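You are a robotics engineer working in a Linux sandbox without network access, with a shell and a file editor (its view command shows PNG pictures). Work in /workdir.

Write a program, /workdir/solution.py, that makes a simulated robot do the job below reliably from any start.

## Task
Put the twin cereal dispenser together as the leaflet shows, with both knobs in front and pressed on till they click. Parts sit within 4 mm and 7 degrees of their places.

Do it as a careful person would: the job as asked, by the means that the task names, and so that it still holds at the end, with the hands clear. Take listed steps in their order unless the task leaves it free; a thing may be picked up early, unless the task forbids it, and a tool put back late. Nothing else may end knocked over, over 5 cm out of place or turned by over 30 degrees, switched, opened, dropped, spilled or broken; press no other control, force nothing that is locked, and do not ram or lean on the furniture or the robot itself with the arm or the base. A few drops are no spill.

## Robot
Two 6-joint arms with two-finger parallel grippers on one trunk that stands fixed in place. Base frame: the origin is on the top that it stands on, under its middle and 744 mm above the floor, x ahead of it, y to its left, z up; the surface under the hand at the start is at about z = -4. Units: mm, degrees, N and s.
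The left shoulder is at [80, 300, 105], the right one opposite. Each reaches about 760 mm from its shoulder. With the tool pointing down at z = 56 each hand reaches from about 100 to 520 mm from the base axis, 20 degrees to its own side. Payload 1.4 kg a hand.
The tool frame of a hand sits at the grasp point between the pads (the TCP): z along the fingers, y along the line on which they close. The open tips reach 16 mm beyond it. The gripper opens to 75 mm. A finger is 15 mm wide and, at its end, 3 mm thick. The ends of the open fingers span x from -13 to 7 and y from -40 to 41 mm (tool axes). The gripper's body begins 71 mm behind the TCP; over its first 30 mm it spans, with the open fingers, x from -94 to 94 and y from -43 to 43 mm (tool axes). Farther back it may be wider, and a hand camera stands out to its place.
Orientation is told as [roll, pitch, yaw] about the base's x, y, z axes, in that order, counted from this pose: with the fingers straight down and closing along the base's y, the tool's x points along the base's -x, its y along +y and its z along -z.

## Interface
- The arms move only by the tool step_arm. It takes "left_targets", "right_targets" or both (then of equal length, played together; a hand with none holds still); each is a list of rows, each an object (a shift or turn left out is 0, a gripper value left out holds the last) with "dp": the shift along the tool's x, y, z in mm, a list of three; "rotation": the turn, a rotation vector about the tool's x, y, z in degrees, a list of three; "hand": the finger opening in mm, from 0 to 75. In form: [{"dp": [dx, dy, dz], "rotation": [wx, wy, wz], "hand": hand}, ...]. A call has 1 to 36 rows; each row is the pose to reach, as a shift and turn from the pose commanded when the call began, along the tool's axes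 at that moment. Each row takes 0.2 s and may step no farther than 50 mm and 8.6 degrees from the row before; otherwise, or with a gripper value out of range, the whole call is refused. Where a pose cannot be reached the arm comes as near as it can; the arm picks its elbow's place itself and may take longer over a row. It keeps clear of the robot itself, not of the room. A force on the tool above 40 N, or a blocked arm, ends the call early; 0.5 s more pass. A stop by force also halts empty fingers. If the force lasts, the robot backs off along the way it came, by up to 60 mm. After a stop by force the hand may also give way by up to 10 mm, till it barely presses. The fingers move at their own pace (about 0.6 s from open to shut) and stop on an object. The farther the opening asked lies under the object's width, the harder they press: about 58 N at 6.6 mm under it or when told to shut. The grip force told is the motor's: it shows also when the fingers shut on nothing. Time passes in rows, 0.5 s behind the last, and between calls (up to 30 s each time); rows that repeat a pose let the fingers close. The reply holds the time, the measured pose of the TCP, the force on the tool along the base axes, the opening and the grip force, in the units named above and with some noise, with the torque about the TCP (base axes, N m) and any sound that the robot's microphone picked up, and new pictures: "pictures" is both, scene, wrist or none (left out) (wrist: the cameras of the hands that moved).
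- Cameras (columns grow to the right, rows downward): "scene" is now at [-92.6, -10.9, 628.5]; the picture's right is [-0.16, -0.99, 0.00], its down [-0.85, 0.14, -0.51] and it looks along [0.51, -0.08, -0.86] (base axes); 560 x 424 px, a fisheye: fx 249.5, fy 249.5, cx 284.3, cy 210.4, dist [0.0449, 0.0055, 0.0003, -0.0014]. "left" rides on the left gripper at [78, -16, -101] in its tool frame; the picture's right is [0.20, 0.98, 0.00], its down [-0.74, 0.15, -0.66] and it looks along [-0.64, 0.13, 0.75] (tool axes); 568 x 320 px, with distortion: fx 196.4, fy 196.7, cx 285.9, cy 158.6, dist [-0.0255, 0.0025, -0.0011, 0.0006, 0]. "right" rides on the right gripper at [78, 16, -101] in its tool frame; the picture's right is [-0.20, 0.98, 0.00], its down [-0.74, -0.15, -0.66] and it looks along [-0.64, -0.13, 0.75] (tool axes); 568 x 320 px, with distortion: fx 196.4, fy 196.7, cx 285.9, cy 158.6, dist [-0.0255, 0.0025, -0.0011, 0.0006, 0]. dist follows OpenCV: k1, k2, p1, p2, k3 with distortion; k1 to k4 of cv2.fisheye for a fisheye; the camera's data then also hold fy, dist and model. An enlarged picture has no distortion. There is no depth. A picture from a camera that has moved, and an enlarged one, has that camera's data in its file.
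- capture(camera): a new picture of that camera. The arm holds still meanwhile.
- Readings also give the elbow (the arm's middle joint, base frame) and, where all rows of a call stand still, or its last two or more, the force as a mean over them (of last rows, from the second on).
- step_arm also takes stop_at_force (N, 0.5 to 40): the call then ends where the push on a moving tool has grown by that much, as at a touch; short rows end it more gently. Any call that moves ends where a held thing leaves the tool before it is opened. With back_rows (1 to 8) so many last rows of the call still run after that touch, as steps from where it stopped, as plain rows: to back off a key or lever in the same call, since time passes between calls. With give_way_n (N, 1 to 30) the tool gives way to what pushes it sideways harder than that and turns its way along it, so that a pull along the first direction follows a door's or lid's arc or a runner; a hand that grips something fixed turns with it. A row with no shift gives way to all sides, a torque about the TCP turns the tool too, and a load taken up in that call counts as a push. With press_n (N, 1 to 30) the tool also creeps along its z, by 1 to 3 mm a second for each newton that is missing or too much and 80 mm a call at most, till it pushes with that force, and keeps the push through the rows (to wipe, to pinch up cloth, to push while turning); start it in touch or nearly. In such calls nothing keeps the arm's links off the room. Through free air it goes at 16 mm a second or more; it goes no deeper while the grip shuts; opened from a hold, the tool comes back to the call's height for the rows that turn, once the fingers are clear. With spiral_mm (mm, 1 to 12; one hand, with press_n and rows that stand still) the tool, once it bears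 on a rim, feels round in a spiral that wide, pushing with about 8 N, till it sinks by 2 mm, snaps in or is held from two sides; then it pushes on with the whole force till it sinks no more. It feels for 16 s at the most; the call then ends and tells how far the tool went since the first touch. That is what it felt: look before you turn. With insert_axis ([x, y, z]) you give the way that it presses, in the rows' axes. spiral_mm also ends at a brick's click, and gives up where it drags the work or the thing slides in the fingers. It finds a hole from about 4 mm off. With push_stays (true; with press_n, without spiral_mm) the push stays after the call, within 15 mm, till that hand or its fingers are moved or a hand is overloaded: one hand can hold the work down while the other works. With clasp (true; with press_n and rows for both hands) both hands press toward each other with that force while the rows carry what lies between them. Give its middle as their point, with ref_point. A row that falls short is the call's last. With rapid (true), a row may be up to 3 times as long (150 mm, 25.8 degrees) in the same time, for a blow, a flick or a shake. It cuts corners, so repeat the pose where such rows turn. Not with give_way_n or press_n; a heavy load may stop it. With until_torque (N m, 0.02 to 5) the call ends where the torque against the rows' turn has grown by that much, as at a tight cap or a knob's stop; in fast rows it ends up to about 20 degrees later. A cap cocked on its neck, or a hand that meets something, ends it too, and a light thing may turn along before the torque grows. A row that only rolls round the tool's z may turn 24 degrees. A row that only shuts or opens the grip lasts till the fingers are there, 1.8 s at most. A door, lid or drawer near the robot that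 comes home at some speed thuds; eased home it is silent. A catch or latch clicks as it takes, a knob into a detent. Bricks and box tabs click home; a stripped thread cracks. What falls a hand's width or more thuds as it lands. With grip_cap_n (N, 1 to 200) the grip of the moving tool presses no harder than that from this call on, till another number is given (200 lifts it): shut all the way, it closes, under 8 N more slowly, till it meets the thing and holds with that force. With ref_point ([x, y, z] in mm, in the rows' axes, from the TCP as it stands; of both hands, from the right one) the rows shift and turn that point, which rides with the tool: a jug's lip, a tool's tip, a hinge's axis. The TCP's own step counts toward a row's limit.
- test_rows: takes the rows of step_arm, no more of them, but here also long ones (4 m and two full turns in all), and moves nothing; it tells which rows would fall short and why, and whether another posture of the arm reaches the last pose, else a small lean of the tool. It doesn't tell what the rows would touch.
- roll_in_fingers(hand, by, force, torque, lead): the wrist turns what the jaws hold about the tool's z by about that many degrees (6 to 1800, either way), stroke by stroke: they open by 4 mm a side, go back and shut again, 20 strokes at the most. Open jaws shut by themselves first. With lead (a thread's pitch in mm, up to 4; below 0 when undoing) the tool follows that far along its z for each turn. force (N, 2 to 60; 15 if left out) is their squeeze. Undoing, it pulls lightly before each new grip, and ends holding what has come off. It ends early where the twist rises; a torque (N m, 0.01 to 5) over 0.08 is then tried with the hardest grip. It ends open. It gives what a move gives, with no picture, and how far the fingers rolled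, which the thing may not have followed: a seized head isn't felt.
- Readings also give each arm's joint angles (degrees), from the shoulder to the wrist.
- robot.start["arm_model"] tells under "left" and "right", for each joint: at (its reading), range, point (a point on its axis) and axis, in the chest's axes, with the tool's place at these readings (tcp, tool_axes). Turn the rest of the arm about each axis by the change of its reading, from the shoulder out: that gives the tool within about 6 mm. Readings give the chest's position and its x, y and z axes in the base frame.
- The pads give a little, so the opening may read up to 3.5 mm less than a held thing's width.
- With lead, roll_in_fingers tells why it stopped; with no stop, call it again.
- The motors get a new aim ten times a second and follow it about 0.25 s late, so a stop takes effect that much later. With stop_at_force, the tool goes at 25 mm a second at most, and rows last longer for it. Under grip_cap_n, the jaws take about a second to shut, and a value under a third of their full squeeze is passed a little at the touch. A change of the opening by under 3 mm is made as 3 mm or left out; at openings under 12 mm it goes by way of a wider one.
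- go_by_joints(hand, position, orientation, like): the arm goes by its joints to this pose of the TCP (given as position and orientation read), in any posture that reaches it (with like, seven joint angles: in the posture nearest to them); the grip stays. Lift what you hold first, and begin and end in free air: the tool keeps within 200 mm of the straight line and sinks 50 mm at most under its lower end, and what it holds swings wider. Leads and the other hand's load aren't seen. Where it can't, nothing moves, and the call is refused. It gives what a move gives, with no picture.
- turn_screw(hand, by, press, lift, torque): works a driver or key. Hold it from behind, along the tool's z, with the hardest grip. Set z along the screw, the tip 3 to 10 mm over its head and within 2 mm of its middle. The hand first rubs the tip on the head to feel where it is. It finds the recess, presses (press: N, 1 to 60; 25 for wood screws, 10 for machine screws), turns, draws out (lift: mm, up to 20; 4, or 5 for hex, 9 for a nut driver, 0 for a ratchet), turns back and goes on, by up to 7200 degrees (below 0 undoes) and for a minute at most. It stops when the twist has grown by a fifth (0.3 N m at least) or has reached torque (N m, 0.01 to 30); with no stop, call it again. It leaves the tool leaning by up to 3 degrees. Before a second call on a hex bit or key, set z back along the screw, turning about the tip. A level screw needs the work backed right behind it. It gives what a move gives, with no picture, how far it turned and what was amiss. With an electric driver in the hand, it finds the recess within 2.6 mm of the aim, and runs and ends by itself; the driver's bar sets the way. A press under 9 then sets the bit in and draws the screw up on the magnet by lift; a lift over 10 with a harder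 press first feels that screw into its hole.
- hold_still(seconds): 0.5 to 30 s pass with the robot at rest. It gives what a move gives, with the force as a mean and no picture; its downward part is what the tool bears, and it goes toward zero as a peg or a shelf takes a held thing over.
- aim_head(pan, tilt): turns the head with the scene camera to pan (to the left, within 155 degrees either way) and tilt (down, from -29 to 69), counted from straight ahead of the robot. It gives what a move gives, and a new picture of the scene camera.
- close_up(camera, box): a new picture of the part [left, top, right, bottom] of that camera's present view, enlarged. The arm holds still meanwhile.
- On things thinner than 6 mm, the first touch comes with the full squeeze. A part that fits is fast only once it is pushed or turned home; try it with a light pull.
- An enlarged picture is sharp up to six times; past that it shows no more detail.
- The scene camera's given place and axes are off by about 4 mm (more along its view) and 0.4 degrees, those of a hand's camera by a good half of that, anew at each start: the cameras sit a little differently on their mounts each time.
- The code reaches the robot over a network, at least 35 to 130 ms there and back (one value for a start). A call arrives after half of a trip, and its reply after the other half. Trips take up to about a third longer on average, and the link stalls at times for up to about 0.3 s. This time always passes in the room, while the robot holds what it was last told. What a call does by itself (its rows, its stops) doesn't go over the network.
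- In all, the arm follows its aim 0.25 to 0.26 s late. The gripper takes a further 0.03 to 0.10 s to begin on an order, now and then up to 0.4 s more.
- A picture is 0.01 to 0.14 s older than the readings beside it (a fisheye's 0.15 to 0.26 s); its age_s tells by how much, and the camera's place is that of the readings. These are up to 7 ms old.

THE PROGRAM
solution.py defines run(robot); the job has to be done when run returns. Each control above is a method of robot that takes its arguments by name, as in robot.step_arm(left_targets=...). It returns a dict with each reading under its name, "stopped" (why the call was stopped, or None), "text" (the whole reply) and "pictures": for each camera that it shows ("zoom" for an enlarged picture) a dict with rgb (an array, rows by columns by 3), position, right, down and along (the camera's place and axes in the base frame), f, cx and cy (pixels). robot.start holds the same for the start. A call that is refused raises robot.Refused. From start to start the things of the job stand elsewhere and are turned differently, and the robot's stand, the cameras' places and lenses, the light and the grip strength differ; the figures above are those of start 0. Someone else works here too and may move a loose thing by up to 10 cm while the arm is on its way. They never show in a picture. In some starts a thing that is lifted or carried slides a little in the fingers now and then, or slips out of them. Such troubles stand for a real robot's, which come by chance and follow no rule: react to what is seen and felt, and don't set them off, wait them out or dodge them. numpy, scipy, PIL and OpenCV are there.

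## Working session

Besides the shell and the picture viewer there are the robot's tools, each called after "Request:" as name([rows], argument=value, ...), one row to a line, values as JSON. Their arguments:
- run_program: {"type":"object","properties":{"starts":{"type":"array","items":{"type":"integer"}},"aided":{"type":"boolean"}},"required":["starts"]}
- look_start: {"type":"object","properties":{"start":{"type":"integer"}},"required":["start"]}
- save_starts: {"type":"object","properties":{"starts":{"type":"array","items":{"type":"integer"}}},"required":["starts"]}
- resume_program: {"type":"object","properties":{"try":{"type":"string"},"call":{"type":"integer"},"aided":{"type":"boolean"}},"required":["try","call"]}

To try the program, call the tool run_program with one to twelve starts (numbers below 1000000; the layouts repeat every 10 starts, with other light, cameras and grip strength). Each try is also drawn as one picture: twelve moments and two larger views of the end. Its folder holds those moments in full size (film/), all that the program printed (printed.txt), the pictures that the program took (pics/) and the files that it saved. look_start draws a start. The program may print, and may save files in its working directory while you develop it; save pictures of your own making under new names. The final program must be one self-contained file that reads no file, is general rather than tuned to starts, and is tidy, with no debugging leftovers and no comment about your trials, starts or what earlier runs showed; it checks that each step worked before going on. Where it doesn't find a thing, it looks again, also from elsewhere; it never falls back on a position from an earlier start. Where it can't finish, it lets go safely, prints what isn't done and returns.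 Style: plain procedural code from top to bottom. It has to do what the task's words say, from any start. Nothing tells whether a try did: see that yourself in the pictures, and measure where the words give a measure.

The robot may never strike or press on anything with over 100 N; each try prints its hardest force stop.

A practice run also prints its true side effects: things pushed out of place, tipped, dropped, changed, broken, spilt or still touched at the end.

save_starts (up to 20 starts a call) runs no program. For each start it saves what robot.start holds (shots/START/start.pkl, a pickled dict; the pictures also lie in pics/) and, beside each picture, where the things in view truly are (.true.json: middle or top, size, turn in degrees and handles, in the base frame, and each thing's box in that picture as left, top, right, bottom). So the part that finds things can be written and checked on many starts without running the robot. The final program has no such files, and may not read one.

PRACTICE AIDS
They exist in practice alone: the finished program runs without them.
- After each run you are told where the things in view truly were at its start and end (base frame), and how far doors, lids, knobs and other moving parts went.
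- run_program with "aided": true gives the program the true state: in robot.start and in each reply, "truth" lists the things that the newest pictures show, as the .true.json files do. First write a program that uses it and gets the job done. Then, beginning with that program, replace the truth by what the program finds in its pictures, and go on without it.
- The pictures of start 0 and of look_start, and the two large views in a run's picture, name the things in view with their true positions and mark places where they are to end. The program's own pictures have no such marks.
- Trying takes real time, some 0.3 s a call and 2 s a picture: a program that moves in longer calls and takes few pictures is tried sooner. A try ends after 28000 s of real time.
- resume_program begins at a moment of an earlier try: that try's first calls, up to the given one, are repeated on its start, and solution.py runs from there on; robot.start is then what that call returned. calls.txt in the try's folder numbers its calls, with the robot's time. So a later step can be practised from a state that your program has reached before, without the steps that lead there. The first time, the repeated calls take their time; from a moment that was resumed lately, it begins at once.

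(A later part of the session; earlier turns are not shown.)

```bash
cd /workdir && cat src/h_plan.py src/i_move.py
```

```text
# ---------------------------------------------------------------- planning

FAR = 40.0
STAND_OFF = 45.0
LIFT = 30.0
JOINT_MARGIN = 6.0
SEATS = {'chute': ('stand', [(x, y, 95) for x, y in HOLES]), 'wheel': ('chute', [(0, 0, 45.25)]),
         'knob': ('wheel', [(-47, 0, 0)]), 'hopper': ('chute', [(0, 0, 54)]), 'lid': ('hopper', [(0, 0, 143)])}
SEAT_DEPTH = {'chute': 18.5, 'wheel': 37.0, 'knob': 16.5, 'hopper': 8.0, 'lid': 7.0}
# Ways to hold a part: its width, the point that the fingers aim at, how far their tips pass
# that point along x and z, the tool's headings, and its least and greatest lean.
GRIPS = {'chute': [(58, (0, 0, 42), (8, 0, 6), (0, 90), (-180, 179))]
         + [(3.3, (-14, y, 56), (0, 0, 8), (0, 90), (-10, 11)) for y in (-27.4, 27.4)],
         'wheel': [(25, (0, 0, 18.5), (11, 0, 11), (0, 180), (-15, 58))],
         'knob': [(38.4, (0, 0, 0), (3, 0, 7), (0, 180), (-180, 179)), (24, (0, 0, 0), (5, 0, 5), (90, 270), (-30, 29))],
         'hopper': [(3.5, (0, y, 144), (14, 0, 14), (0,), (-15, 64)) for y in (-53.5, 53.5)]
         + [(64.8, (0, 0, 4), (-12, 0, 4), (0,), (-215, -89))],
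         'lid': [(25.6, (0, 0, 27), (7, 0, 7), (0, -30, 30), (-15, 58))]}
USUAL_LEAN = {'chute': 25, 'wheel': 25, 'knob': 45, 'hopper': 45, 'lid': 45}


def transformed(poses, points):
    return points @ poses[..., :3, :3].swapaxes(-1, -2) + poses[..., None, :3, 3]


def distance_to(shape, poses, points):
    """Least distance, up to FAR, of each set of points from a shape at one pose or at one pose each."""
    local = transformed(np.linalg.inv(poses), points)
    near = ((local > shape['corners'].min(0) - FAR) & (local < shape['corners'].max(0) + FAR)).all(-1)
    distance = np.full(near.shape, FAR)
    distance[near] = -depth_in(shape['solids'], local[near])
    return distance.min(-1)


def clearance(job, arm, postures, gap, spared=None):
    """For each posture, how near the arm, its hand and its load come to anything else."""
    links = link_poses(arm['side'], np.atleast_2d(postures))
    parts = [arm['hand']['shape']['surface']]
    parts += [finger['shape']['surface'] + [0, sign * gap / 2, 0] for finger, sign in zip(arm['fingers'], (1, -1))]
    if arm['load'] is not None and arm['load'] is not spared:
        parts.append(apply(arm['load']['T'], arm['load']['shape']['surface']))
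    hand = transformed(links[:, 6], np.vstack(parts))
    points = np.concatenate([hand] + [transformed(links[:, k], arm['links'][k]['shape']['surface']) for k in (2, 3)], 1)
    distances = [points[..., 2].min(1)] + [distance_to(arm['links'][k]['shape'], links[:, k], hand) - 8 for k in (0, 1)]
    low, high = points.min(1) - FAR, points.max(1) + FAR
    for frame in job['things'] + job['fixtures'] + limbs(job['arms'][OTHER[arm['side']]]):
        corners = extent(frame, 0)
        near = ((corners.max(0) > low) & (corners.min(0) < high)).all(1)
        if near.any() and frame is not spared and frame is not arm['load']:
            distances[0][near] = np.minimum(distances[0][near], distance_to(frame['shape'], where(frame), points[near]))
    return np.min(distances, axis=0)


def steps(start, goal, size):
    return np.linspace(start, goal, 2 + int(norm(goal - start) / size))[1:]


def find_route(job, arm, goal):
    """Postures that lead to the goal and, but for the very ends, keep as clear of things as can be; or None."""
    ends = np.array([arm['posture'], goal])
    at_ends, least_room = clearance(job, arm, ends, arm['gap']), min(0, joint_room(ends).min() - 1)

    def is_free(a, b, margin):
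        postures = steps(a, b, margin / 6)
        needed = np.minimum(margin, (at_ends - 3 + margin / 30 * norm(postures[:, None] - ends, axis=2)).min(1))
        return joint_room(postures).min() > least_room and all(
            (clearance(job, arm, postures[k::3], arm['gap']) > needed[k::3]).all() for k in range(min(3, len(postures))))

    trees = [[[end]] for end in ends]
    for margin, attempt in itertools.product((25, 18, 12, 8), range(300)):
        if attempt == 0 and is_free(*ends, margin):
            return [goal]
        grown, other = trees[attempt % 2], trees[1 - attempt % 2]
        branch = grown[job['dice'].integers(len(grown))]
        via = job['dice'].uniform(0, 0.8) * (ends.mean(0) - branch[-1]) + job['dice'].normal([0, -15, -8, 0, 0, 0], 16)
        via = branch[-1] + job['dice'].uniform(0.1, 1) * via
        if joint_room(via) > JOINT_MARGIN and abs(via[4]) < 70 and is_free(branch[-1], via, margin):
            grown.append(branch + [via])
            for partner in sorted(other, key=lambda path: len(path) + norm(path[-1] - via) / 20)[:3]:
                if is_free(via, partner[-1], margin):
                    route = (grown[-1] + partner[::-1])[::-1 if attempt % 2 else 1]
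                    for k in range(len(route) - 2, 0, -1):
                        if is_free(route[k - 1], route[k + 1], margin):
                            del route[k]
                    return route[1:]
    return None


def is_assembled(job, thing):
    return any(frame is job['stand'] for frame in lineage(thing))


def free_seats(job, kind):
    """Seats that wait for a part of this kind, as frames on the part that takes it."""
    holder_kind, spots = SEATS[kind]
    seats = [make_frame(pose(spot, [-rotvec(holder['T'])[0] if kind == 'knob' else 0, 0, 0]), holder) for holder in job['things'] for spot in spots
             if holder['kind'] == holder_kind and is_assembled(job, holder)]
    fitted = [where(thing)[:3, 3] for thing in job['things'] if thing['kind'] == kind and is_assembled(job, thing)]
    return [seat for seat in seats if all(norm(where(seat)[:3, 3] - spot) > 40 for spot in fitted)]


def off_seat(kind, seat, distance):
    """The part's pose so far before its seat: in front of it for a knob on its shaft, else above."""
    return where(seat) @ pose([-distance, 0, 0] if kind == 'knob' and seat['parent'] else [0, 0, distance])


def grasps(kind):
    """Tool poses on a part in its own axes, each with its width and with how unusual it is."""
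    for width, aim, beyond, headings, leans in GRIPS[kind]:
        for heading, lean in itertools.product(headings, np.arange(*leans, 2.5)):
            way = rot([0, -lean, 0]) @ [0, 0, -1]
            tool = tool_pose(aim + beyond * way / abs(way).max(), 0, lean) @ pose([0, 0, -15])
            oddness = abs(lean - USUAL_LEAN[kind]) + max(0, heading - 30) + abs(width - GRIPS[kind][0][0])
            yield pose(turn=[0, 0, heading]) @ tool, width, oddness


GRASPS = {kind: [np.array(column) for column in zip(*grasps(kind))] for kind in GRIPS}


def backed_off(tools, distance, upwards=1.5):
    """Tool poses drawn back, upwards and along the fingers."""
    way = np.array([0, 0, upwards]) - tools[..., :3, 2]
    result = tools.copy()
    result[..., :3, 3] += distance * way / norm(way, axis=-1, keepdims=True)
    return result


def ways_to_hold(job, arm, kind, seat):
    """For each grasp of a part at a seat or on a spot: the postures there and next to it, and a merit."""
    tools, _, oddness = GRASPS[kind]
    at = where(seat) @ tools
    before = off_seat(kind, seat, SEAT_DEPTH[kind] + 20 if seat['parent'] else LIFT) @ tools
    postures = joints_for(arm['side'], np.stack([at, backed_off(at, STAND_OFF, 0.2 if seat['parent'] else 1.5), before], axis=1))
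    room = np.minimum(joint_room(motor_angles(arm, postures, 1)) + [2, 6, 6], 78 - abs(postures[..., 4])).min(1)
    lowest = transformed(at, np.vstack([limb['shape']['corners'] for limb in limbs(arm)[4:]]))[..., 2].min(1)
    merit = np.minimum(room, 14) - 0.01 * abs(postures[:, 0, 4:]).sum(1) - (0.15 if seat['parent'] else 0.01) * oddness
    for posture in job['tried']:
        merit -= 4 * (norm(postures[:, 0] - posture, axis=1) < 12)
    usable = (room > JOINT_MARGIN - 1) & (lowest > 3.5) & (oddness < (45 if seat['parent'] else np.inf))
    return {'arm': arm, 'seat': seat, 'postures': postures, 'merit': np.where(usable, merit, -np.inf), 'free': {}, 'allowed': {}}


def free_room(job, thing, end, k):
    """How much room the open hand has with grasp k at one end of a part's way."""
    if k not in end['free']:
        gap = min(75, GRASPS[thing['kind']][1][k] + 16)
        end['free'][k] = clearance(job, end['arm'], end['postures'][k], gap, thing).min() + (6 if end['seat']['parent'] else 0)
    return end['free'][k]


def is_allowed_at(job, end, k):
    if k not in end['allowed']:
        end['allowed'][k] = is_allowed(job, end['arm'], end['postures'][k, 0])
    return end['allowed'][k]


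def plan_transfer(job, thing, origin, seats):
    """The arm, grasp and seat that leave most room at both ends of a part's way, or None."""
    kind, options, best = thing['kind'], [], None
    for arm in job['arms'].values():
        starts = [ways_to_hold(job, arm, kind, make_frame(origin @ turn)) for turn in SYMMETRIES[kind]]
        for start, end in itertools.product(starts, [ways_to_hold(job, arm, kind, seat) for seat in seats]):
            merits = start['merit'] + end['merit'] - 14
            options += [(merits[k], k, start, end) for k in np.flatnonzero(np.isfinite(merits))]
    for merit, k, start, end in sorted(options, key=lambda option: -option[0]):
        if best and merit <= best['merit'] + 0.5:
            break
        free = min(free_room(job, thing, start, k), free_room(job, thing, end, k))
        merit -= max(0, (7 if kind in ('wheel', 'knob') else 14) - free)
        if free > 3.5 and (best is None or merit > best['merit']) and is_allowed_at(job, start, k) and is_allowed_at(job, end, k):
            best = {'merit': merit, 'thing': thing, 'arm': end['arm'], 'grasp': k,
                    'origin': start['seat']['T'], 'postures': start['postures'][k], 'seat': end['seat']}
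    return best


def free_spots(job, thing):
    """Random poses in which a part can rest on the table, well away from everything else."""
    rests = RESTS[thing['kind']]
    others = [frame for frame in job['things'] + job['fixtures'] if frame is not thing]
    for x, y, heading in job['dice'].uniform((140, -380, -180), (500, 500, 180), (900, 3)):
        T = pose([x, y, 0], [0, 0, heading]) @ rests[job['dice'].integers(len(rests) + 1) % len(rests)]
        surface = apply(T, thing['shape']['surface'])
        if all(distance_to(other['shape'], where(other), surface) > 38 for other in others):
            yield make_frame(T)


def plan_next_move(job, thing, seat):
    """Takes a part straight to its seat if that goes well, else to a spot from which fewer moves lead there."""
    goals, plans = [seat], []
    for moves in range(1, 5):
        plan = plan_transfer(job, thing, thing['T'], goals)
        if plan:
            plans.append(dict(plan, merit=plan['merit'] - 5 * moves))
            if plan['merit'] > 0 or len(plans) > 1:
                break
        onward = (plan_transfer(job, thing, spot['T'], goals) for spot in free_spots(job, thing))
        best = sorted(itertools.islice(filter(None, onward), 50), key=lambda plan: -plan['merit'])
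        goals = [make_frame(plan['origin']) for plan in best if plan['merit'] > best[0]['merit'] - 4]
    return max(plans, key=lambda plan: plan['merit'], default=None)


def spot_for_load(job, arm):
    """A free spot on which the hand can put its load down, at best so that it can go on from there to a seat."""
    thing, options = arm['load'], []
    for spot in free_spots(job, thing):
        end, k = ways_to_hold(job, arm, thing['kind'], spot), thing['grasp']
        if np.isfinite(end['merit'][k]) and free_room(job, thing, end, k) > 3.5 and is_allowed_at(job, end, k):
            onward = plan_transfer(job, thing, spot['T'], free_seats(job, thing['kind'])[:1])
            options.append((end['merit'][k] + (onward['merit'] if onward else -20), spot['T']))
        if len(options) > 15:
            break
    if not options:
        raise Setback(f"there is no room to put the {thing['kind']} down")
    return max(options, key=lambda option: option[0])[1]

# ---------------------------------------------------------------- moving

FRICTION = np.array([0.28, 0.7, 0.75, 0.58, 0.38, 0.3])
STIFFNESS = np.array([80.0, 80, 80, 10, 10, 10])


def rows_for(arm, commands):
    changes = [offset(forward(arm['side'], arm['command']), T) for T in forward(arm['side'], commands)]
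    return [{'dp': change[:3].tolist(), 'rotation': change[3:].tolist()} for change in changes]


def is_allowed(job, arm, posture):
    """Whether the robot, which keeps clear of its own body, would take this posture and those close by."""
    if forward(arm['side'], posture)[0, 3] > 280:
        return True
    goal = motor_angles(arm, posture) + arm['sag']
    commands = np.vstack([np.linspace(arm['command'], goal, 9)[1:], goal + job['dice'].uniform(-1.3, 1.3, (10, 6))])
    try:
        return "robot's body" not in call(job, 'test_rows', **{arm['side'] + '_targets': rows_for(arm, commands)})['text']
    except job['robot'].Refused:
        return False


def play(job, arm, commands, gap=None):
    """Sends the motors through these angles."""
    side, commands = arm['side'], np.clip(commands, *LIMITS.T)
    commands = np.vstack([steps(a, b, 3.2) for a, b in zip([arm['command'], *commands], commands)])
    for chunk in np.array_split(commands, 1 + len(commands) // 32):
        rows = rows_for(arm, chunk)
        if gap is not None:
            rows[0]['hand'] = float(min(gap, 75))
        reply = call(job, 'step_arm', **{side + '_targets': rows})
        if reply['stopped'] or 'out of reach' in reply['text']:
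            arm.update(command=arm['angles'], adrift=True)
            raise Setback(f"the {side} arm stopped: {reply['stopped'] or 'out of reach'}")
        arm['command'] = chunk[-1]


def follow(job, arm, postures, gap=None):
    """Moves through postures, leading each joint by its friction and its sag."""
    angles = motor_angles(arm, np.array(postures))
    commands, way = [], np.zeros(6)
    for before, after in zip([arm['angles'], *angles], angles):
        way = np.where(abs(after - before) > 1e-6, np.sign(after - before), way)
        commands.append(after + arm['sag'] + way * FRICTION)
    play(job, arm, commands, gap)


def anchor(job, arm):
    """Makes the commanded pose known again, which it is not at the start and after a stop."""
    T = forward(arm['side'], arm['command'])
    orientation = Rotation.from_matrix(T[:3, :3] @ DOWN).as_euler('xyz', degrees=True)
    call(job, 'go_by_joints', hand=arm['side'], position=T[:3, 3].tolist(), orientation=orientation.tolist())
    arm['adrift'] = False


def travel(job, arm, goal, gap=None):
    route = find_route(job, arm, goal)
    if route is None:
        raise Setback(f"there is no free way for the {arm['side']} arm")
    follow(job, arm, np.vstack([steps(a, b, 3) for a, b in zip([arm['posture'], *route], route)]), gap)
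    if arm['adrift']:
        anchor(job, arm)
    arm['sag'] += 0.7 * np.clip(goal - arm['posture'], -3, 3)


def park(job, arm):
    """Takes an arm up and out of the head's view of the table."""
    goal = joints_for(arm['side'], tool_pose([280, BASE[arm['side']][1], 440], 0, 82))
    if norm(goal - arm['posture']) > 8:
        travel(job, arm, goal)


def park_both(job):
    for arm in sorted(job['arms'].values(), key=lambda arm: job['dice'].random()):
        park(job, arm)


def straight(arm, start, goal, size):
    """Postures along a straight way of the tool, both ends included, as far as it is within reach."""
    change = offset(start, goal)
    count = 1 + int(max(norm(change[:3]) / size, norm(change[3:]) / 2))
    postures = joints_for(arm['side'], np.array([moved(start, change * k / count) for k in range(count + 1)]))
    postures = postures[joint_room(motor_angles(arm, postures, 1)) > -2]
    if len(postures) < 2:
        raise Setback(f"the {arm['side']} arm does not reach far enough")
    return postures


def glide(job, arm, start, goal, tolerance):
    """Runs up to the goal, each joint always the same way, till the readings say that it is there."""
    postures = straight(arm, start, goal, 3.5)
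    way = postures[-1] - postures[0]
    run_up = np.copysign(np.maximum(abs(way), 0.5), way + 0.05)
    postures -= np.linspace(1, 0, len(postures))[:, None] * (run_up - way)
    point = np.zeros(3) if arm['load'] is None else arm['load']['T'][:3, 3]
    for attempt in range(8):
        follow(job, arm, [postures[0], *postures])
        arm['sag'] += (0.5 if attempt else 0.9) * np.clip(postures[-1] - arm['posture'], -1.5, 1.5)
        if norm(apply(goal, point) - apply(arm['hand']['T'], point)) < tolerance * (1 + attempt / 8):
            return


def go_on(job, arm, shift, size=2.0):
    """Shifts the tool from where it is, keeping the lead that the motors have now."""
    angles = motor_angles(arm, straight(arm, arm['hand']['T'], pose(shift) @ arm['hand']['T'], size))
    play(job, arm, angles[1:] + arm['command'] - angles[0])


def lead_for_force(arm, point, force):
    """How far the motors have to be led so that this point of the tool pushes with this force."""
    links = link_poses(arm['side'], arm['posture'])
    return np.degrees(np.cross(joint_axes(links), point - links[:6, :3, 3]) @ force / 1000 / STIFFNESS)


def move_to(job, arm, goal, size=5.0):
    follow(job, arm, straight(arm, arm['hand']['T'], goal, size)[1:])


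def set_gap(job, arm, gap):
    play(job, arm, [arm['command']] * 2, gap)


def watch(job, arm, target, distances, rises):
    """Takes a hand's camera where it sees the target, so far off and so steeply, and otherwise than the others do."""
    side, best = arm['side'], (-np.inf, None)
    mount = job['cameras'][side]['camera']['T'][:3, 3]
    eyes = np.array([where(job['cameras'][name]['camera'])[:3, 3] for name in ('scene', OTHER[side])])
    others, cloud = job['things'] + limbs(job['arms'][OTHER[side]]), box(*[(-25, 0, 25)] * 3)
    for _ in range(120):
        aside, distance, rise = job['dice'].uniform(*np.transpose([(-45, 45), distances, rises]))
        heading = bearing(target - BASE[side]) + aside
        sight = (rot([0, 0, heading]) @ rot([0, rise, 0]))[:, 0]
        eye = target - distance * sight
        posture = joints_for(side, tool_pose(eye, heading + 0.4 * mount[1], 64 - rise) @ pose(-mount))
        if joint_room(posture) > 10 and abs(posture[4]) < 60 and abs(posture[0] - heading) < 80 and clearance(job, arm, posture, 75)[0] > 30:
            own = [make_frame(T, None, limb['shape']) for limb, T in zip(limbs(arm), link_poses(side, posture)[[0, 1, 2, 3, 6, 6]])]
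            covered = np.any([hidden(frame, target - 70 * sight + cloud, eye, 0) for frame in others], axis=0).mean()
            in_the_way = np.any([hidden(frame, target + 2 * cloud, eyes[0], 10) for frame in own], axis=0).mean()
            crosswise = norm(np.cross(sight, target - eyes), axis=1) / norm(target - eyes, axis=1)
            merit = 0.5 * crosswise.sum() - covered - in_the_way - distance / 1000 - abs(posture[4]) / 600
            best = max(best, (merit, posture), key=lambda option: option[0])
    if best[1] is None or find_route(job, arm, best[1]) is None:
        return False
    travel(job, arm, best[1], 75)
    return True
```

```bash
cd /workdir && cat src/j_job.py
```

```text
# ---------------------------------------------------------------- the job

HELD = {'chute': [2, 0.7, 3.5, 0.7, 2.5, 0.7], 'wheel': [2, 0.7, 3.5, 3, 2.5, 0.7], 'knob': [2, 0.7, 3.5, 3, 1.5, 0.4],
        'hopper': [3, 2, 3.5, 1.5, 2, 0.7], 'lid': [2, 0.7, 3.5, 0.7, 2.5, 2]}
ROUND = ('wheel', 'knob')
NUDGES = ((0.0, 0), (0.0, 0), (-1.6, 0), (1.6, 0), (0, 1.5), (0, -1.5), (-3.2, 0), (3.2, 0))
SEATED = {'stand': [1, 1, 0, 0, 0, 0.5], 'chute': [0.8, 0.8, 0.4, 0.5, 0.5, 1.2], 'wheel': [1.2, 0.5, 0.4, 10, 0.7, 0.7],
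          'knob': [2, 0.4, 0.4, 10, 1, 1], 'hopper': [1, 1, 1, 1, 1, 1.5], 'lid': [1.5, 1.5, 1.5, 1.5, 1.5, 1.5]}


def loose_parts(job, kind=None):
    return [thing for thing in job['things'] if not is_assembled(job, thing) and kind in (None, thing['kind'])]


def missing(job, kind):
    return 2 - sum(thing['kind'] == kind for thing in job['things'])


def forget(job, thing):
    job['things'] = [other for other in job['things'] if other is not thing]


def distrust(job, thing):
    """Has a thing sought anew, with a bias against the place where it seemed to be."""
    thing['distrusted'] = True
    job['doubtful'].append(middle(thing))


def seek_stand(job):
    """Finds the stand; gives how far above the table it seems to be."""
    found = search(dict(job, things=loose_parts(job)), survey(job), 'scene', 'stand', 1, RESTS['stand'])
    if not found:
        raise Setback('the stand is not to be seen')
    job['stand'].update(found[0], T=pose([0, 0, -found[0]['T'][2, 3]]) @ found[0]['T'])
    return found[0]['T'][2, 3]


def seek_parts(job, name, views, tumbled=True):
    for kind in ('chute', 'wheel', 'hopper', 'lid', 'knob'):
        if missing(job, kind):
            job['things'] += search(job, views, name, kind, missing(job, kind), RESTS[kind][:None if tumbled else 1],
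                                    (0, *SHELVES) if kind in job['dropped'] else (0,))


def aim_head(job, pan, tilt):
    picture = call(job, 'aim_head', pan=pan, tilt=tilt)['pictures']['scene']
    job['cameras']['scene'] = make_view(picture, make_frame(pose([0, 0, 8]) @ told_pose(picture)))
    return take_view(job, 'scene')


def fence_in(job):
    """Keeps the arms off the walls at the table's ends, and off what stands at its back."""
    T, near, right, left = table_outline(job, [aim_head(job, pan, 45) for pan in (-90, 90)])
    note('table', bearing(T[:, 0]), near, right, left)
    for xs, ys in (((near + 670, 1500), (-1500, 1500)), ((-1500, 1500), (-1500, right + 10)), ((-1500, 1500), (left - 10, 1500))):
        job['fixtures'].append(make_frame(T, None, make_shape([box(xs, ys, (0, 1200))], 300)))


def find_everything(job, pan):
    """Finds the stand and the parts from the head, and levels the head's camera on them."""
    head, job['things'] = aim_head(job, pan, 55)['camera'], []
    head['T'] = pose([0, 0, -seek_stand(job)]) @ head['T']
    job['things'].append(job['stand'])
    seek_parts(job, 'scene', survey(job), False)
    free = [(head, [0, 0, 3, 0.4, 0.4, 0.4])] + [(thing, [4, 4, 0, 0, 0, 2]) for thing in job['things']]
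    for _ in range(4):
        fit([thing['view'] for thing in job['things']], job['things'], free, everything(job), 0)


def is_still_there(job, thing):
    """Looks at a thing from the head, unless most of it is hidden from there."""
    wide = job['cameras']['scene']
    if len(visible_edges(wide, thing, everything(job))[0]) <= 0.35 * len(visible_edges(wide, thing)[0]):
        return True
    return best_fit(job, take_view(job, 'scene', extent(thing, 12)), thing, [thing['T']], 3, 5) > RECOGNISED


def take_stock(job, kind):
    """Checks that all is where it was, and seeks what is not: a part of this kind also with the hands' cameras."""
    park_both(job)
    for thing in loose_parts(job):
        if thing.get('distrusted') or not is_still_there(job, thing):
            forget(job, thing)
    if not is_still_there(job, job['stand']):
        seek_stand(job)
    if len(job['things']) <= 2 * len(SEATS):
        seek_parts(job, 'scene', survey(job))
    for y, x in itertools.product((-330, -90, 150, 390, 600), (480, 260)):
        arm = job['arms']['left' if y > 0 else 'right']
        if not loose_parts(job, kind) and watch(job, arm, np.array([x, y, 0]), (280, 400), (50, 80)):
            seek_parts(job, arm['side'], [take_view(job, arm['side'])])
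            park(job, arm)


def calibrate(job, arm):
    """Learns where the hand's camera sits and how far the arm is from its readings."""
    side, stand = arm['side'], job['stand']
    camera = job['cameras'][side]['camera']
    for rises in ((40, 55), (15, 30)):
        watch(job, arm, apply(stand['T'], [-40, 0, 60]), (300, 400), rises)
        view = take_view(job, side, apply(arm['hand']['T'], box((-20, 8), (-55, 55), (-25, 20))))
        fit([view], arm['fingers'], [(camera, [2.5, 2.5, 3.5, 0.15, 0.15, 0.15])], arm['fingers'], 120)
        view = take_view(job, side)
        if not sum(measure(job, [view], [(stand, np.zeros(6))], tries, 0.38) for tries in (300, 400)):
            raise Setback('the stand is not where it was')


def get_ready(job):
    """Raises the hands, finds the things and tunes both arms to what the head sees."""
    fence_in(job)
    for arm in job['arms'].values():
        move_to(job, arm, tool_pose(arm['hand']['T'][:3, 3] + [0, 0, 110], 0, 30), 15)
    for pan in (10, 0, 20, 5):
        try:
            park_both(job)
            find_everything(job, pan)
            vs_truth(job)
            for arm in job['arms'].values():
                calibrate(job, arm)
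                park(job, arm)
            return
        except Setback as setback:
            note('SETBACK', setback)
            print(f'Looking again: {setback}.')
    raise Setback('the stand could not be made out')


def look_at_part(job, arm, thing, from_afar):
    views = [take_view(job, arm['side'], extent(thing, 14))]
    if from_afar and 'dist' not in views[0]:
        views.append(take_view(job, arm['side']))
    if not measure(job, views, [(thing, on_table(thing['T'], 3, 5))], enough=0.24 if from_afar else SEEN):
        raise Setback(f"a {thing['kind']} is not where it was")


def has_hold_of(arm, thing):
    return max(thing['width'] - 5, 1.2) < arm['gap'] < thing['width'] + 3


def grip(job, arm, thing, grasp):
    """Takes the open fingers round the part, looking on the way, and shuts them."""
    for start, end in ((STAND_OFF, 25), (25, 0), (12, 0), (12, 0)):
        look_at_part(job, arm, thing, start == STAND_OFF)
        tool = where(thing) @ grasp
        if norm(offset(tool, arm['hand']['T'])[:3]) < 2:
            break
        glide(job, arm, backed_off(tool, start), backed_off(tool, end), 3 if end else 1.3)
    set_gap(job, arm, 0)
    if not has_hold_of(arm, thing):
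        raise Setback(f"the fingers did not get hold of the {thing['kind']}")
    arm['load'] = thing
    thing.update(parent=arm['hand'], T=inv(moved(grasp, offset(tool, arm['hand']['T']) * [1, 0, 1, 0, 1, 0])))


def look_at_load(job, arm):
    thing = arm['load']
    view = take_view(job, arm['side'], extent(thing, 10))
    if not any(measure(job, [view], [(thing, doubt * np.array(HELD[thing['kind']]))]) for doubt in (1, 2.5)):
        raise Setback(f"the {thing['kind']} is not to be seen in the hand")


def draw_back(job, arm, distance):
    """Lifts the held part, or draws it to the front if it is a knob up at its shaft."""
    T = where(arm['load'])
    way = -T[:3, 0] if arm['load']['kind'] == 'knob' and T[2, 3] > SHELVES[1] + 21 else np.eye(3)[2]
    move_to(job, arm, pose(distance * way) @ arm['hand']['T'])


def pick(job, plan):
    arm, thing = plan['arm'], plan['thing']
    grasp, width, _ = (column[plan['grasp']] for column in GRASPS[thing['kind']])
    thing.update(T=plan['origin'], grasp=plan['grasp'], width=width)
    travel(job, arm, plan['postures'][1], width + 17)
    try:
        grip(job, arm, thing, grasp)
    except Setback:
        distrust(job, thing)
        set_gap(job, arm, width + 17)
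        move_to(job, arm, backed_off(arm['hand']['T'], 30))
        raise
    draw_back(job, arm, LIFT)
    look_at_load(job, arm)


def cameras_on(job, arm, seat):
    """Brings a free hand's camera to bear on a seat, if it can; gives the cameras that look at it."""
    watching = any(watch(job, arm, where(seat)[:3, 3], (240, far), (0, 35)) for far in (360, 480))
    note('watching', watching, arm['posture'].round())
    return ['scene', arm['side']] if watching else ['scene']


def views_of_seat(job, thing, seat, cameras):
    mouth = apply(off_seat(thing['kind'], seat, SEAT_DEPTH[thing['kind']]), box(*[(-55, 55)] * 3))
    return [take_view(job, name, np.vstack([mouth, extent(thing, 6)])) for name in cameras]


def holders_of(seat):
    return [(holder, SEATED[holder['kind']]) for holder in lineage(seat['parent'])]


def look_at_seat(job, thing, seat, cameras):
    """Measures a held part and what it is to sit on; gives how it lies to its seat, whose roll follows a round part."""
    views, spread = views_of_seat(job, thing, seat, cameras), np.array(HELD[thing['kind']])
    if not any(measure(job, views, [(thing, doubt * spread)] + holders_of(seat)) for doubt in (1, 2.5)):
        raise Setback(f"the {thing['kind']} is not to be seen at its seat")
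    if thing['kind'] in ROUND:
        seat['T'] = seat['T'] @ pose(turn=[offset(where(seat), where(thing))[3], 0, 0])
    return offset(where(seat), where(thing))


def check_seat(job, thing, seat, cameras):
    """Takes a part that was let go as seated, unless the pictures show it askew or not at all."""
    kind, views, fits = thing['kind'], views_of_seat(job, thing, seat, cameras), []
    thing.update(T=seat['T'], parent=seat['parent'])
    measure(job, views, holders_of(seat)[::-1] + [(thing, SEATED[kind])])
    for change in [np.zeros(6), *job['dice'].normal([0, 0, 4, 0, 0, 0], 4.5, (5, 6))]:
        thing['T'] = moved(seat['T'], change)
        for spread in ([4] * 6, [2] * 6) if fits else (SEATED[kind],):
            found, _ = fit(views, [thing], [(thing, spread)], everything(job), 60)
        fits.append((found[0] - (0.06 if fits else 0), offset(seat['T'], thing['T'])))
    share, miss = max(fits, key=lambda result: result[0])
    note('seated', kind, miss, fits[0][0], max(f[0] for f in fits[1:]))
    in_place = share > SEEN and norm(miss[:3]) < 4 and norm(miss[4 if kind in ROUND else 3:]) < 3.5
    if not ('snap' in job['heard'] if kind == 'knob' else in_place):
        thing.update(T=moved(where(seat), miss), parent=None)
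        raise Setback(f'the {kind} does not sit in its place')
    thing['T'] = moved(seat['T'], miss * ([1, 0, 0, 1, 0, 0] if kind in ROUND else [1, 1, 0, 0, 0, 1]))


def line_up(job, arm, thing, seat, aside, cameras):
    """Brings the held part just before its seat, and so far aside, till the pictures show it there."""
    kind = thing['kind']
    for distance in SEAT_DEPTH[kind] + np.array([11, 4, 4, 4, 4]):
        start, goal = (off_seat(kind, seat, d) @ pose(aside) @ inv(thing['T']) for d in (distance + 9, distance))
        glide(job, arm, start, goal, 0.5 if distance < SEAT_DEPTH[kind] + 5 else 2)
        look_at_seat(job, thing, seat, cameras)
        miss = offset(off_seat(kind, seat, SEAT_DEPTH[kind] + 4) @ pose(aside), where(thing))
        note('line_up', kind, miss)
        if norm(np.delete(miss[:3], 0 if kind == 'knob' else 2)) < 0.7 and norm(miss[:3]) < 2 and norm(miss[3:]) < 1.2:
            return


def let_go(job, arm, holder):
    thing, arm['load'] = arm['load'], None
    attach(thing, holder)
    play(job, arm, [arm['angles'] + arm['sag']])
    set_gap(job, arm, thing['width'] + 12)
    move_to(job, arm, backed_off(arm['hand']['T'], STAND_OFF, 0.2 if holder else 1.5))


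def press_on(job, arm, knob):
    """Pushes the knob ever harder, and downwards too so that the stand stays put; tells whether it clicked."""
    rest, start = arm['angles'] + arm['sag'], where(knob)[:3, 3]
    for force in range(6, 35, 2):
        if 'snap' in job['heard'] or norm(where(knob)[:3, 3] - start) > 15 or norm(arm['force']) > 35:
            break
        push = job['stand']['T'][:3, :3] @ [force, 0, -min(0.9 * force, 18)]
        play(job, arm, [rest + lead_for_force(arm, start, push)] * 3)
        note('press', force, where(knob)[:3, 3] - start, arm['force'])
    play(job, arm, steps(arm['command'], rest, 1))
    return 'snap' in job['heard']


def insert(job, arm, thing, seat, cameras):
    """Lines the part up and puts it in; where it does not go in, tries again a little aside."""
    kind = thing['kind']
    axis = 0 if kind == 'knob' else 2
    for nudge in NUDGES:
        line_up(job, arm, thing, seat, np.insert(nudge, axis, 0) + [0, 0, 0.6], cameras)
        checkpoint(job, 'lined')
        job['heard'] = ''
        go_on(job, arm, (where(seat) - off_seat(kind, seat, SEAT_DEPTH[kind] + 9))[:3, 3])
        note('down', kind, offset(where(seat), where(thing)), arm['force'])
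        short = abs(look_at_seat(job, thing, seat, cameras)[axis])
        note('short', short)
        if press_on(job, arm, thing) if kind == 'knob' and short < 11 else short < 3.8:
            return
        draw_back(job, arm, SEAT_DEPTH[kind] + 15 - short)
    raise Setback(f'the {kind} does not go in')


def place(job, plan):
    arm, thing, seat = plan['arm'], plan['thing'], plan['seat']
    kind = thing['kind']
    travel(job, arm, joints_for(arm['side'], off_seat(kind, seat, SEAT_DEPTH[kind] + 22) @ inv(thing['T'])))
    cameras = [arm['side']] + cameras_on(job, job['arms'][OTHER[arm['side']]], seat)
    look_at_seat(job, thing, seat, cameras)
    insert(job, arm, thing, seat, cameras)
    let_go(job, arm, seat['parent'])
    check_seat(job, thing, seat, cameras)


def put_down(job, arm, spot):
    thing = arm['load']
    travel(job, arm, joints_for(arm['side'], pose([0, 0, LIFT]) @ spot @ inv(thing['T'])))
    measure(job, [take_view(job, arm['side'])], [(thing, HELD[thing['kind']])])
    glide(job, arm, *(pose([0, 0, height]) @ spot @ inv(thing['T']) for height in (25, 10)), 2)
    go_on(job, arm, [0, 0, -15])
    let_go(job, arm, None)
    thing['T'] = spot


def install(job, kind):
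    """Takes one more part of this kind a step nearer to its seat."""
    take_stock(job, kind)
    if not loose_parts(job, kind):
        raise Setback(f'no loose {kind} is to be seen')
    seat = free_seats(job, kind)[0]
    side = apply(inv(job['stand']['T']), where(seat)[:3, 3])[1]
    thing = max(loose_parts(job, kind), key=lambda thing: side * thing['T'][1, 3])
    plan = plan_next_move(job, thing, seat)
    if plan is None:
        distrust(job, thing)
        raise Setback(f'a {kind} lies so that no hand can take it')
    note('plan', kind, plan['arm']['side'], plan['merit'], np.degrees(np.arccos(-GRASPS[kind][0][plan['grasp']][2, 2])), thing['T'][:2, 3].round(), where(plan['seat'])[:3, 3].round())
    job['tried'].append(plan['postures'][0])
    pick(job, plan)
    if plan['seat']['parent']:
        place(job, plan)
    else:
        put_down(job, plan['arm'], plan['seat']['T'])


def free_hand(job, arm):
    """Puts down what the hand still holds; if that has slipped out, draws the hand away from it."""
    thing = arm['load']
    if thing is None:
        return
    if has_hold_of(arm, thing):
        put_down(job, arm, spot_for_load(job, arm))
        forget(job, thing)
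        return
    arm['load'], away = None, backed_off(arm['hand']['T'], 30)
    attach(thing, None)
    job['dropped'].append(thing['kind'])
    seats = [seat for seat in free_seats(job, thing['kind']) if norm(offset(where(seat), thing['T'])[:2]) < 25]
    if not seats:
        forget(job, thing)
    if clearance(job, arm, joints_for(arm['side'], away), 12, thing)[0] > 10:
        set_gap(job, arm, arm['gap'] + 12)
        move_to(job, arm, away)
    for seat in seats:
        park_both(job)
        check_seat(job, thing, seat, cameras_on(job, arm, seat))


def assemble(job, kind):
    """Seats both parts of a kind, beginning anew after a setback."""
    job['tried'] = []
    for _ in range(12):
        try:
            for arm in job['arms'].values():
                free_hand(job, arm)
            checkpoint(job, kind)
            install(job, kind)
        except (Setback, job['robot'].Refused) as setback:
            note('SETBACK', setback)
            print(f'Trying again: {setback}.')
            call(job, 'hold_still', seconds=2)
        if not free_seats(job, kind):
            return
    raise Setback(f'a {kind} could not be seated')


def run(robot):
    job = make_job(robot)
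    to_do = list(SEATS)
    try:
        get_ready(job)
        while to_do:
            assemble(job, to_do[0])
            to_do.pop(0)
    except (Setback, robot.Refused) as trouble:
        note('SETBACK final', trouble)
        print(f"Not done: the {'s, '.join(to_do)}s, as {trouble}.")
    for step, arm in itertools.product((free_hand, park), job['arms'].values()):
        try:
            step(job, arm)
        except (Setback, robot.Refused) as trouble:
            print(f"The {arm['side']} hand is not clear: {trouble}.")
```

```bash
cd /workdir && cat src/a_geom.py src/b_shapes.py src/c_parts.py src/g_find.py
```

```text
"""Assembles the twin cereal dispenser: chutes, wheels, knobs, hoppers, lids.

Units are mm, degrees and N. A pose is a 4 x 4 matrix. Every part has x pointing
from the dispenser's front to its back and z up.
"""
import itertools

import cv2
import numpy as np
from scipy.spatial import ConvexHull
from scipy.spatial.transform import Rotation

# ---------------------------------------------------------------- geometry

DOWN = np.diag([-1.0, 1.0, -1.0])
norm = np.linalg.norm


def rot(vector):
    return cv2.Rodrigues(np.radians(np.asarray(vector, float)))[0]


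def rotvec(matrix):
    return Rotation.from_matrix(matrix[:3, :3]).as_rotvec(degrees=True)


def pose(position=(0, 0, 0), turn=(0, 0, 0)):
    result = np.eye(4)
    result[:3, :3] = turn if np.ndim(turn) == 2 else rot(turn)
    result[:3, 3] = position
    return result


def inv(T):
    return pose(-T[:3, :3].T @ T[:3, 3], T[:3, :3].T)


def apply(T, points):
    return np.asarray(points, float) @ T[:3, :3].T + T[:3, 3]


def offset(A, B):
    """Shift and turn that lead from A to B, in A's axes."""
    D = inv(A) @ B
    return np.r_[D[:3, 3], rotvec(D)]


def moved(T, change):
    return T @ pose(change[:3], change[3:])


def tool_pose(position, heading=0.0, lean=0.0):
    """Fingers down, then leaned to point towards the heading."""
    return pose(position, rot([0, 0, heading]) @ rot([0, -lean, 0]) @ DOWN)


def bearing(vector):
    return np.degrees(np.arctan2(vector[1], vector[0]))


def wrapped(angle, period=360.0):
    return (angle + period / 2) % period - period / 2


# ---------------------------------------------------------------- shapes

def box(xs, ys, zs):
    return np.array(list(itertools.product(xs, ys, zs)), float)


def ring(radius, level, count=24):
    """A circle about z."""
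    a = np.arange(count) * 2 * np.pi / count
    return np.c_[radius * np.cos(a), radius * np.sin(a), np.full(count, level)]


def rounded_square(half, corner, level):
    arc = ring(corner, level, 16)[:5] + [half - corner, half - corner, 0]
    return np.vstack(around(arc, 4))


def around(points, count, axis=(0, 0, 1)):
    return [points @ rot(np.multiply(axis, 360 * k / count)).T for k in range(count)]


def along_x(*rings):
    return np.vstack(rings)[:, [2, 0, 1]]


def depth_in(solids, points):
    """How deep the points lie in a union of convex solids; below zero outside."""
    return np.max([-(points @ s[:, :3].T + s[:, 3]).max(-1) for s in solids], axis=0)


def surface_points(bodies, spacing):
    """Points spread over the faces of convex bodies."""
    points = []
    for corners in bodies:
        for triangle in corners[ConvexHull(corners).simplices]:
            n = int(np.ceil(1.5 * norm(triangle - np.roll(triangle, 1, 0), axis=1).max() / spacing))
            points += [np.array([i, j, n - i - j]) @ triangle / n for i in range(n + 1) for j in range(n + 1 - i)]
    points = np.vstack(list(bodies) + points)
    return points[np.unique((points / spacing).round(), axis=0, return_index=True)[1]]


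def edge_samples(a, b, n1, n2, spacing):
    """Rows of point, tangent and the two faces' normals along an edge."""
    length = norm(b - a)
    count = max(1, round(length / spacing)) if length > 1.5 else 0
    return [np.r_[a + (k + 0.5) / count * (b - a), (b - a) / length, n1, n2] for k in range(count)]


def make_shape(bodies, spacing, clear=(), loops=()):
    """Convex bodies as planes, with samples along the edges of their union and along loops."""
    solids, samples = [], []
    for corners in bodies:
        hull = ConvexHull(corners)
        solids.append(np.unique(hull.equations.round(5), axis=0))
        for (face, k), other in np.ndenumerate(hull.neighbors):
            n1, n2 = hull.equations[[face, other], :3]
            if other > face and n1 @ n2 < 0.9995:
                samples += edge_samples(*corners[np.delete(hull.simplices[face], k)], n1, n2, spacing)
    point, tangent, n1, n2 = np.split(np.array(samples), 4, axis=1)
    circle = ring(0.25, 0, 24) @ rot([0, 0, 7])
    probes = point + circle[:, :1, None] * n1 + circle[:, 1:2, None] * np.cross(tangent, n1)
    filled = (depth_in(solids, probes) > 0).sum(0)
    shared = np.sum([depth_in([s], point) > -0.05 for s in solids], axis=0) > 1
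    samples = list(itertools.compress(samples, ~shared | (filled < 11)))
    for loop in loops:
        for a, b in zip(loop, np.roll(loop, 1, 0)):
            samples += edge_samples(a, b, (0, 0, 1), (0, 0, -1), spacing)
    point, tangent, n1, n2 = np.split(np.array(samples), 4, axis=1)
    return {'point': point, 'tangent': tangent, 'n1': n1, 'n2': n2, 'solids': solids, 'bodies': bodies,
            'spacing': spacing, 'corners': np.vstack(bodies), 'surface': surface_points(bodies, 4 + 2 * spacing),
            'opaque': [k for k in range(len(bodies)) if k not in clear]}

# ---------------------------------------------------------------- the parts

SHELVES = (12.0, 113.0)
HOLES = ((-8.0, 64.5), (-8.0, -64.5))


def stand_bodies():
    (x, y), half, plate = HOLES[0], 24.4, (106, 113)
    bars = [box((x - half, x + half), ys, plate) for ys in ((-126, -y - half), (half - y, y - half), (y + half, 126))]
    return bars + [box((-50.6, x - half), (-126, 126), plate), box((x + half, 75), (-126, 126), plate),
                   box((63, 75), (-124.3, 124.3), (12, 106)), box((-80, 80), (-135, 135), (0, 12))]


def chute_bodies():
    outline = ((5.7, 18.5), (25.9, 18.5), (25.9, 62), (9, 62), (5.7, 55))
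    cheek = np.array([[x, y, z] for x in (25.6, 29) for y, z in outline])
    half = [box((-29, 29), (25.9, 29), (18.5, 62)), box((25.6, 29), (-5.7, 5.7), (18.5, 40.2)), cheek, cheek * [1, -1, 1]]
    return [body for one in half for body in around(one, 2)] + around(box((-22.9, 20), (20, 22.9), (0, 18.5)), 4)


def wheel_bodies():
    shaft = along_x(ring(3.6, -51.3), ring(5.05, -49.8), ring(5.05, 32.65))
    return around(box((-23.3, 23.3), (3, 22.8), (-1.4, 1.4)), 6, (1, 0, 0)) + [shaft]


def knob_bodies():
    angles = np.radians([-30, -10, 0, 10, 30])
    lobe = [[x, r * np.cos(a), r * np.sin(a)] for x, radius in ((-12, 17.2), (-10, 19.2), (12, 19.2))
            for a, r in zip(angles, radius - 1.85 * (1 - np.cos(6 * angles)))]
    return around(np.array(lobe + [[-12, -4, 0], [12, -4, 0]]), 6, (1, 0, 0))


def hopper_shape():
    """Clear walls, through which the throat and the coloured band at the top show."""
    funnel = np.vstack([rounded_square(55.3, 5.4, 149.8), rounded_square(55, 5.3, 49.6), rounded_square(32.4, 2, 12.3)])
    collar = np.vstack([rounded_square(32.4, 2, 0), rounded_square(32.4, 2, 12.3)])
    band = around(box((53, 54), (-50, 50), (141.5, 149.3)), 4)
    return make_shape([funnel, collar] + band, 4, (0, 1), [rounded_square(55.3, 5.4, 140.9), rounded_square(25.9, 5.4, 8.6)])


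def lid_bodies():
    return [np.vstack([rounded_square(56, 6.8, 7), rounded_square(56, 6.8, 10), rounded_square(54, 4.8, 12)]),
            np.vstack([rounded_square(50, 4, 0), rounded_square(50, 4, 7)]),
            np.vstack([ring(12.8, 12), ring(12.8, 31), ring(10.8, 33)])]


def resting_poses(kind, tilts):
    """The part upright and tilted in these ways, on the table and with its middle over the origin."""
    surfaces = [(SHAPES[kind]['surface'] @ rot(tilt).T, tilt) for tilt in [(0, 0, 0)] + tilts]
    return [pose([*-surface.mean(0)[:2], -surface[:, 2].min()], tilt) for surface, tilt in surfaces]


def turns(count, axis):
    return np.array([pose(turn=np.multiply(axis, 360 * k / count)) for k in range(count)])


SHAPES = {'stand': make_shape(stand_bodies(), 6), 'chute': make_shape(chute_bodies(), 3),
          'wheel': make_shape(wheel_bodies(), 3), 'hopper': hopper_shape(), 'lid': make_shape(lid_bodies(), 4),
          'knob': make_shape(knob_bodies(), 2, (), [along_x(ring(5.6, 12, 16))] * 2)}
TUMBLES = {'chute': [(0, 90, 0), (90, 0, 0), (180, 0, 0)], 'knob': [(0, 90, 0), (0, -90, 0)],
           'hopper': [(0, 90, 0), (180, 0, 0)], 'lid': [(180, 0, 0)]}
RESTS = {kind: resting_poses(kind, TUMBLES.get(kind, [])) for kind in SHAPES}
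SYMMETRIES = {'stand': turns(1, (0, 0, 1)), 'chute': turns(2, (0, 0, 1)), 'wheel': turns(6, (1, 0, 0)),
              'knob': turns(6, (1, 0, 0)), 'hopper': turns(4, (0, 0, 1)), 'lid': turns(4, (0, 0, 1))}

# ---------------------------------------------------------------- finding things

TABLE_X, TABLE_Y = (40, 660), (-500, 740)
RECOGNISED, CERTAIN = 0.35, 0.52


def table_grid(step):
    return box(np.arange(*TABLE_X, step), np.arange(*TABLE_Y, step), (0,))


def cells_of(view, points):
    """Row and column of the pixel that each point falls on, or of the nearest border pixel."""
    pixels = np.clip(project(view, points) + 0.5, 0, view['size'] - 1).astype(int)
    return pixels[..., 1], pixels[..., 0]


def uncovered(view, frames):
    """Mask of the picture without its border and without what the frames' shapes cover."""
    mask = np.zeros(view['size'][::-1], np.uint8)
    mask[2:-2, 2:-2] = 1
    for frame in frames:
        for body in frame['shape']['bodies']:
            corners = apply(where(frame), body)
            if apply(inv(where(view['camera'])), corners)[:, 2].min() > 20:
                cv2.fillConvexPoly(mask, cv2.convexHull(project(view, corners).astype(np.int32)), 0)
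    return cv2.erode(mask, np.ones((5, 5))) > 0


def has_colour_of(view, kind):
    """Mask of the pixels whose colour, compared with the table's, may be that of this kind."""
    spots = box(range(140, 500, 15), range(-380, 620, 15), (0,))
    table = np.median(view['smooth'][cells_of(view, spots[in_picture(view, project(view, spots))])], axis=0)
    red, green, blue = ((view['smooth'] + 4) / (table + 4)).transpose(2, 0, 1)
    if kind == 'table':
        return (red > 0.5) & (abs(green / red - 0.95) < 0.17) & (blue < 1.3 * red)
    if kind == 'wheel':
        return (green < 0.6 * red) & (red > 0.2)
    return green < 0.5 if kind in ('chute', 'lid') else green > 0.3


def edge_maps(view, reach):
    """For 16 directions: how much more of an edge there is near each pixel than in other directions."""
    gx, gy = view['slopes']
    maps = []
    for angle in np.arange(16) * np.pi / 16:
        c, s = np.cos(angle), np.sin(angle)
        power = np.clip(norm(gx * c + gy * s, axis=2) - 2.5 * norm(gx * s - gy * c, axis=2), 0, None)
        near = cv2.dilate(power ** 2 / (power ** 2 + 0.012 ** 2), np.ones((2 * reach + 1,) * 2))
        maps.append(cv2.GaussianBlur(near, (0, 0), 0.5 * reach))
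    return np.array(maps) - np.mean(maps, axis=0)


def period(kind, rest):
    """After how many degrees of turning on the table a part looks the same again."""
    return 360 / sum(np.allclose((rest @ turn)[2], rest[2], atol=0.01) for turn in SYMMETRIES[kind])


def on_table(T, shift, turn, rise=0):
    """The spread of a thing that slides and turns on the table, in its own axes."""
    return np.kron(np.eye(2), T[:3, :3].T) @ np.diag([shift, shift, rise, 0, 0, turn])


def likely_spots(job, view, kind, rest):
    """Tries a kind's outline, in one way of resting, all over the table or the stand; gives scores and spots."""
    probe = make_frame(rest, None, SHAPES[kind])
    surface = apply(rest, probe['shape']['surface'])
    step = max(3.0, norm(surface[:, :2], axis=1).max() / 11)
    level, stand, spots = round(surface[:, 2].min()), job['stand'], table_grid(step)
    free = uncovered(view, [frame for frame in everything(job) if frame is not stand or not level])
    coloured = free & has_colour_of(view, kind)
    if level:
        spots = spots[depth_in(stand['shape']['solids'], apply(inv(stand['T']), spots + [0, 0, 6])) > 0]
    for fixture in job['fixtures']:
        spots = spots[depth_in(fixture['shape']['solids'], apply(inv(where(fixture)), spots + [0, 0, 10])) < 0]
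    spots = spots[in_picture(view, project(view, spots + surface.mean(0)))]
    if len(spots) < 20:
        return []
    maps = free * edge_maps(view, max(1, round(0.6 * step * view['f'] / norm(spots.mean(0) - where(view['camera'])[:3, 3]))))
    cells = cells_of(view, spots[:, None] + surface[::len(surface) // 40])
    spots = spots[(coloured[cells].mean(1) > 0.45) & (maps.max(0)[cells].mean(1) > 0.2)]
    if not level:
        beside = cells_of(view, spots[:, None] + ring(11 * step + 14, 8, 16))
        spots = spots[(free & has_colour_of(view, 'table'))[beside].sum(1) > (0.6 if kind == 'knob' else 0.3) * free[beside].sum(1)]
    patch = np.unique(spots // (20 * step), axis=0, return_inverse=True)[1].ravel()
    results = []
    for group in (spots[patch == k] for k in np.unique(patch)):
        for heading in np.arange(0, period(kind, rest), 15 if kind == 'knob' else 7.5):
            probe['T'] = pose(group.mean(0), [0, 0, heading]) @ rest
            points, _, normals, _ = visible_edges(view, probe)
            if len(points) >= 30:
                few = np.linspace(0, len(points) - 1, 100).astype(int)
                bins = np.round(bearing(normals[few].T) * 16 / 180).astype(int) % 16
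                scores = maps[(bins, *cells_of(view, points[few] + (group - group.mean(0))[:, None]))].mean(1)
                results.append((scores.max(), pose(group[scores.argmax()], [0, 0, heading])))
    return sorted(results, key=lambda result: -result[0])


def best_fit(job, view, thing, poses, *spread):
    """Leaves the thing where a fit from one of the poses finds most of its edges; gives that share."""
    results = []
    for T in poses:
        thing['T'] = T
        found, _ = fit([view], [thing], [(thing, on_table(T, *spread))], everything(job), 150 if thing['kind'] == 'stand' else 40)
        results.append((found[0], thing['T']))
    share, thing['T'] = max(results, key=lambda result: result[0])
    return share


def is_apart(thing, others, distance):
    return all(norm(middle(other) - middle(thing)) > distance for other in others)


def search(job, views, name, kind, count, rests, levels=(0,)):
    """Up to so many things of a kind that the views show, each checked in an enlarged picture."""
    reach = np.ptp(SHAPES[kind]['corners'], axis=0)[:2].max()
    candidates, checked, found = [], [], []
    for view, rest, level in itertools.product(views, rests, levels):
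        tried, raised = [], pose([0, 0, level]) @ rest
        for score, spot in likely_spots(job, view, kind, raised):
            if len(tried) < (2 if level else 5) and all(norm(spot[:3, 3] - other[:3, 3]) > min(reach / 3, 28) for other in tried):
                tried.append(spot)
                thing = make_thing(kind, spot @ raised)
                share = best_fit(job, view, thing, [thing['T']], 2 + reach / 50, 4)
                thing['doubt'] = 0.06 * sum(norm(middle(thing) - point) < 15 for point in job['doubtful'])
                candidates.append((score + share - thing['doubt'], thing, thing['T'] @ inv(rest)))
    for _, thing, spot in sorted(candidates, key=lambda candidate: -candidate[0]):
        certain = [other for other in checked if other['share'] - other['doubt'] > CERTAIN]
        if len(certain) < count and len(checked) < 8 and is_apart(thing, job['things'] + certain, reach / 2 + 15) and is_apart(thing, checked, 6):
            thing['view'] = take_view(job, name, extent(thing, 12))
            poses = [spot @ pose(turn=[0, 0, heading]) @ rest for rest in rests
                     for heading in np.arange(0, period(kind, rest), 30 if kind == 'knob' else 90)]
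            thing['share'] = best_fit(job, thing['view'], thing, poses, *((7, 2, 8) if kind == 'stand' else (4, 6)))
            checked.append(thing)
    for thing in sorted(checked, key=lambda thing: thing['doubt'] - thing['share']):
        if thing['share'] - thing['doubt'] / 2 > RECOGNISED and is_apart(thing, found, reach / 2 + 15):
            found.append(thing)
    return found[:count]


def survey(job):
    """Enlarged pictures of the table's right, middle and left from the head."""
    return [take_view(job, 'scene', box((110, 560), (y - 210, y + 210), (0, 100))) for y in (-240, 110, 470)]


def clearest_line(job, views, T, offsets, span):
    """Of the lines along a pose's y at these offsets along its x: the best edge's strength and offset."""
    points = apply(T, box(offsets, np.linspace(*span, 60), (0,))).reshape(len(offsets), 60, 3)
    strength = 0
    for view in views:
        pixels = project(view, points)
        run = np.gradient(pixels, axis=1)
        run /= norm(run, axis=2, keepdims=True) + 1e-9
        gx, gy = (sample(slope, pixels) for slope in view['slopes'])
        across = norm(gx * run[..., 1:] - gy * run[..., :1], axis=2)
        power = np.clip(across - 3 * norm(gx * run[..., :1] + gy * run[..., 1:], axis=2), 0, None)
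        ahead = (points - view['position']) @ view['along'] > 0.5 * norm(points - view['position'], axis=2)
        strength = strength + (ahead * view['free'][cells_of(view, points)] * power ** 2 / (power ** 2 + 0.03 ** 2)).sum(1)
    return strength.max(), offsets[strength.argmax()]


def table_outline(job, views):
    """The table's heading as a pose, and in its axes the near, right and left edge."""
    views = [dict(view, free=uncovered(view, everything(job))) for view in views]
    (_, near), heading = max((clearest_line(job, views, pose(turn=[0, 0, heading]), np.arange(-250, 0, 2), (-450, 600)), heading)
                             for heading in np.arange(-30, 30, 0.4))
    right, left = (clearest_line(job, views, pose(turn=[0, 0, heading + 90]), sign * np.arange(420, 1100, 2), (-near - 500, -near))[1]
                   for sign in (-1, 1))
    return pose(turn=[0, 0, heading]), near, right, left
```

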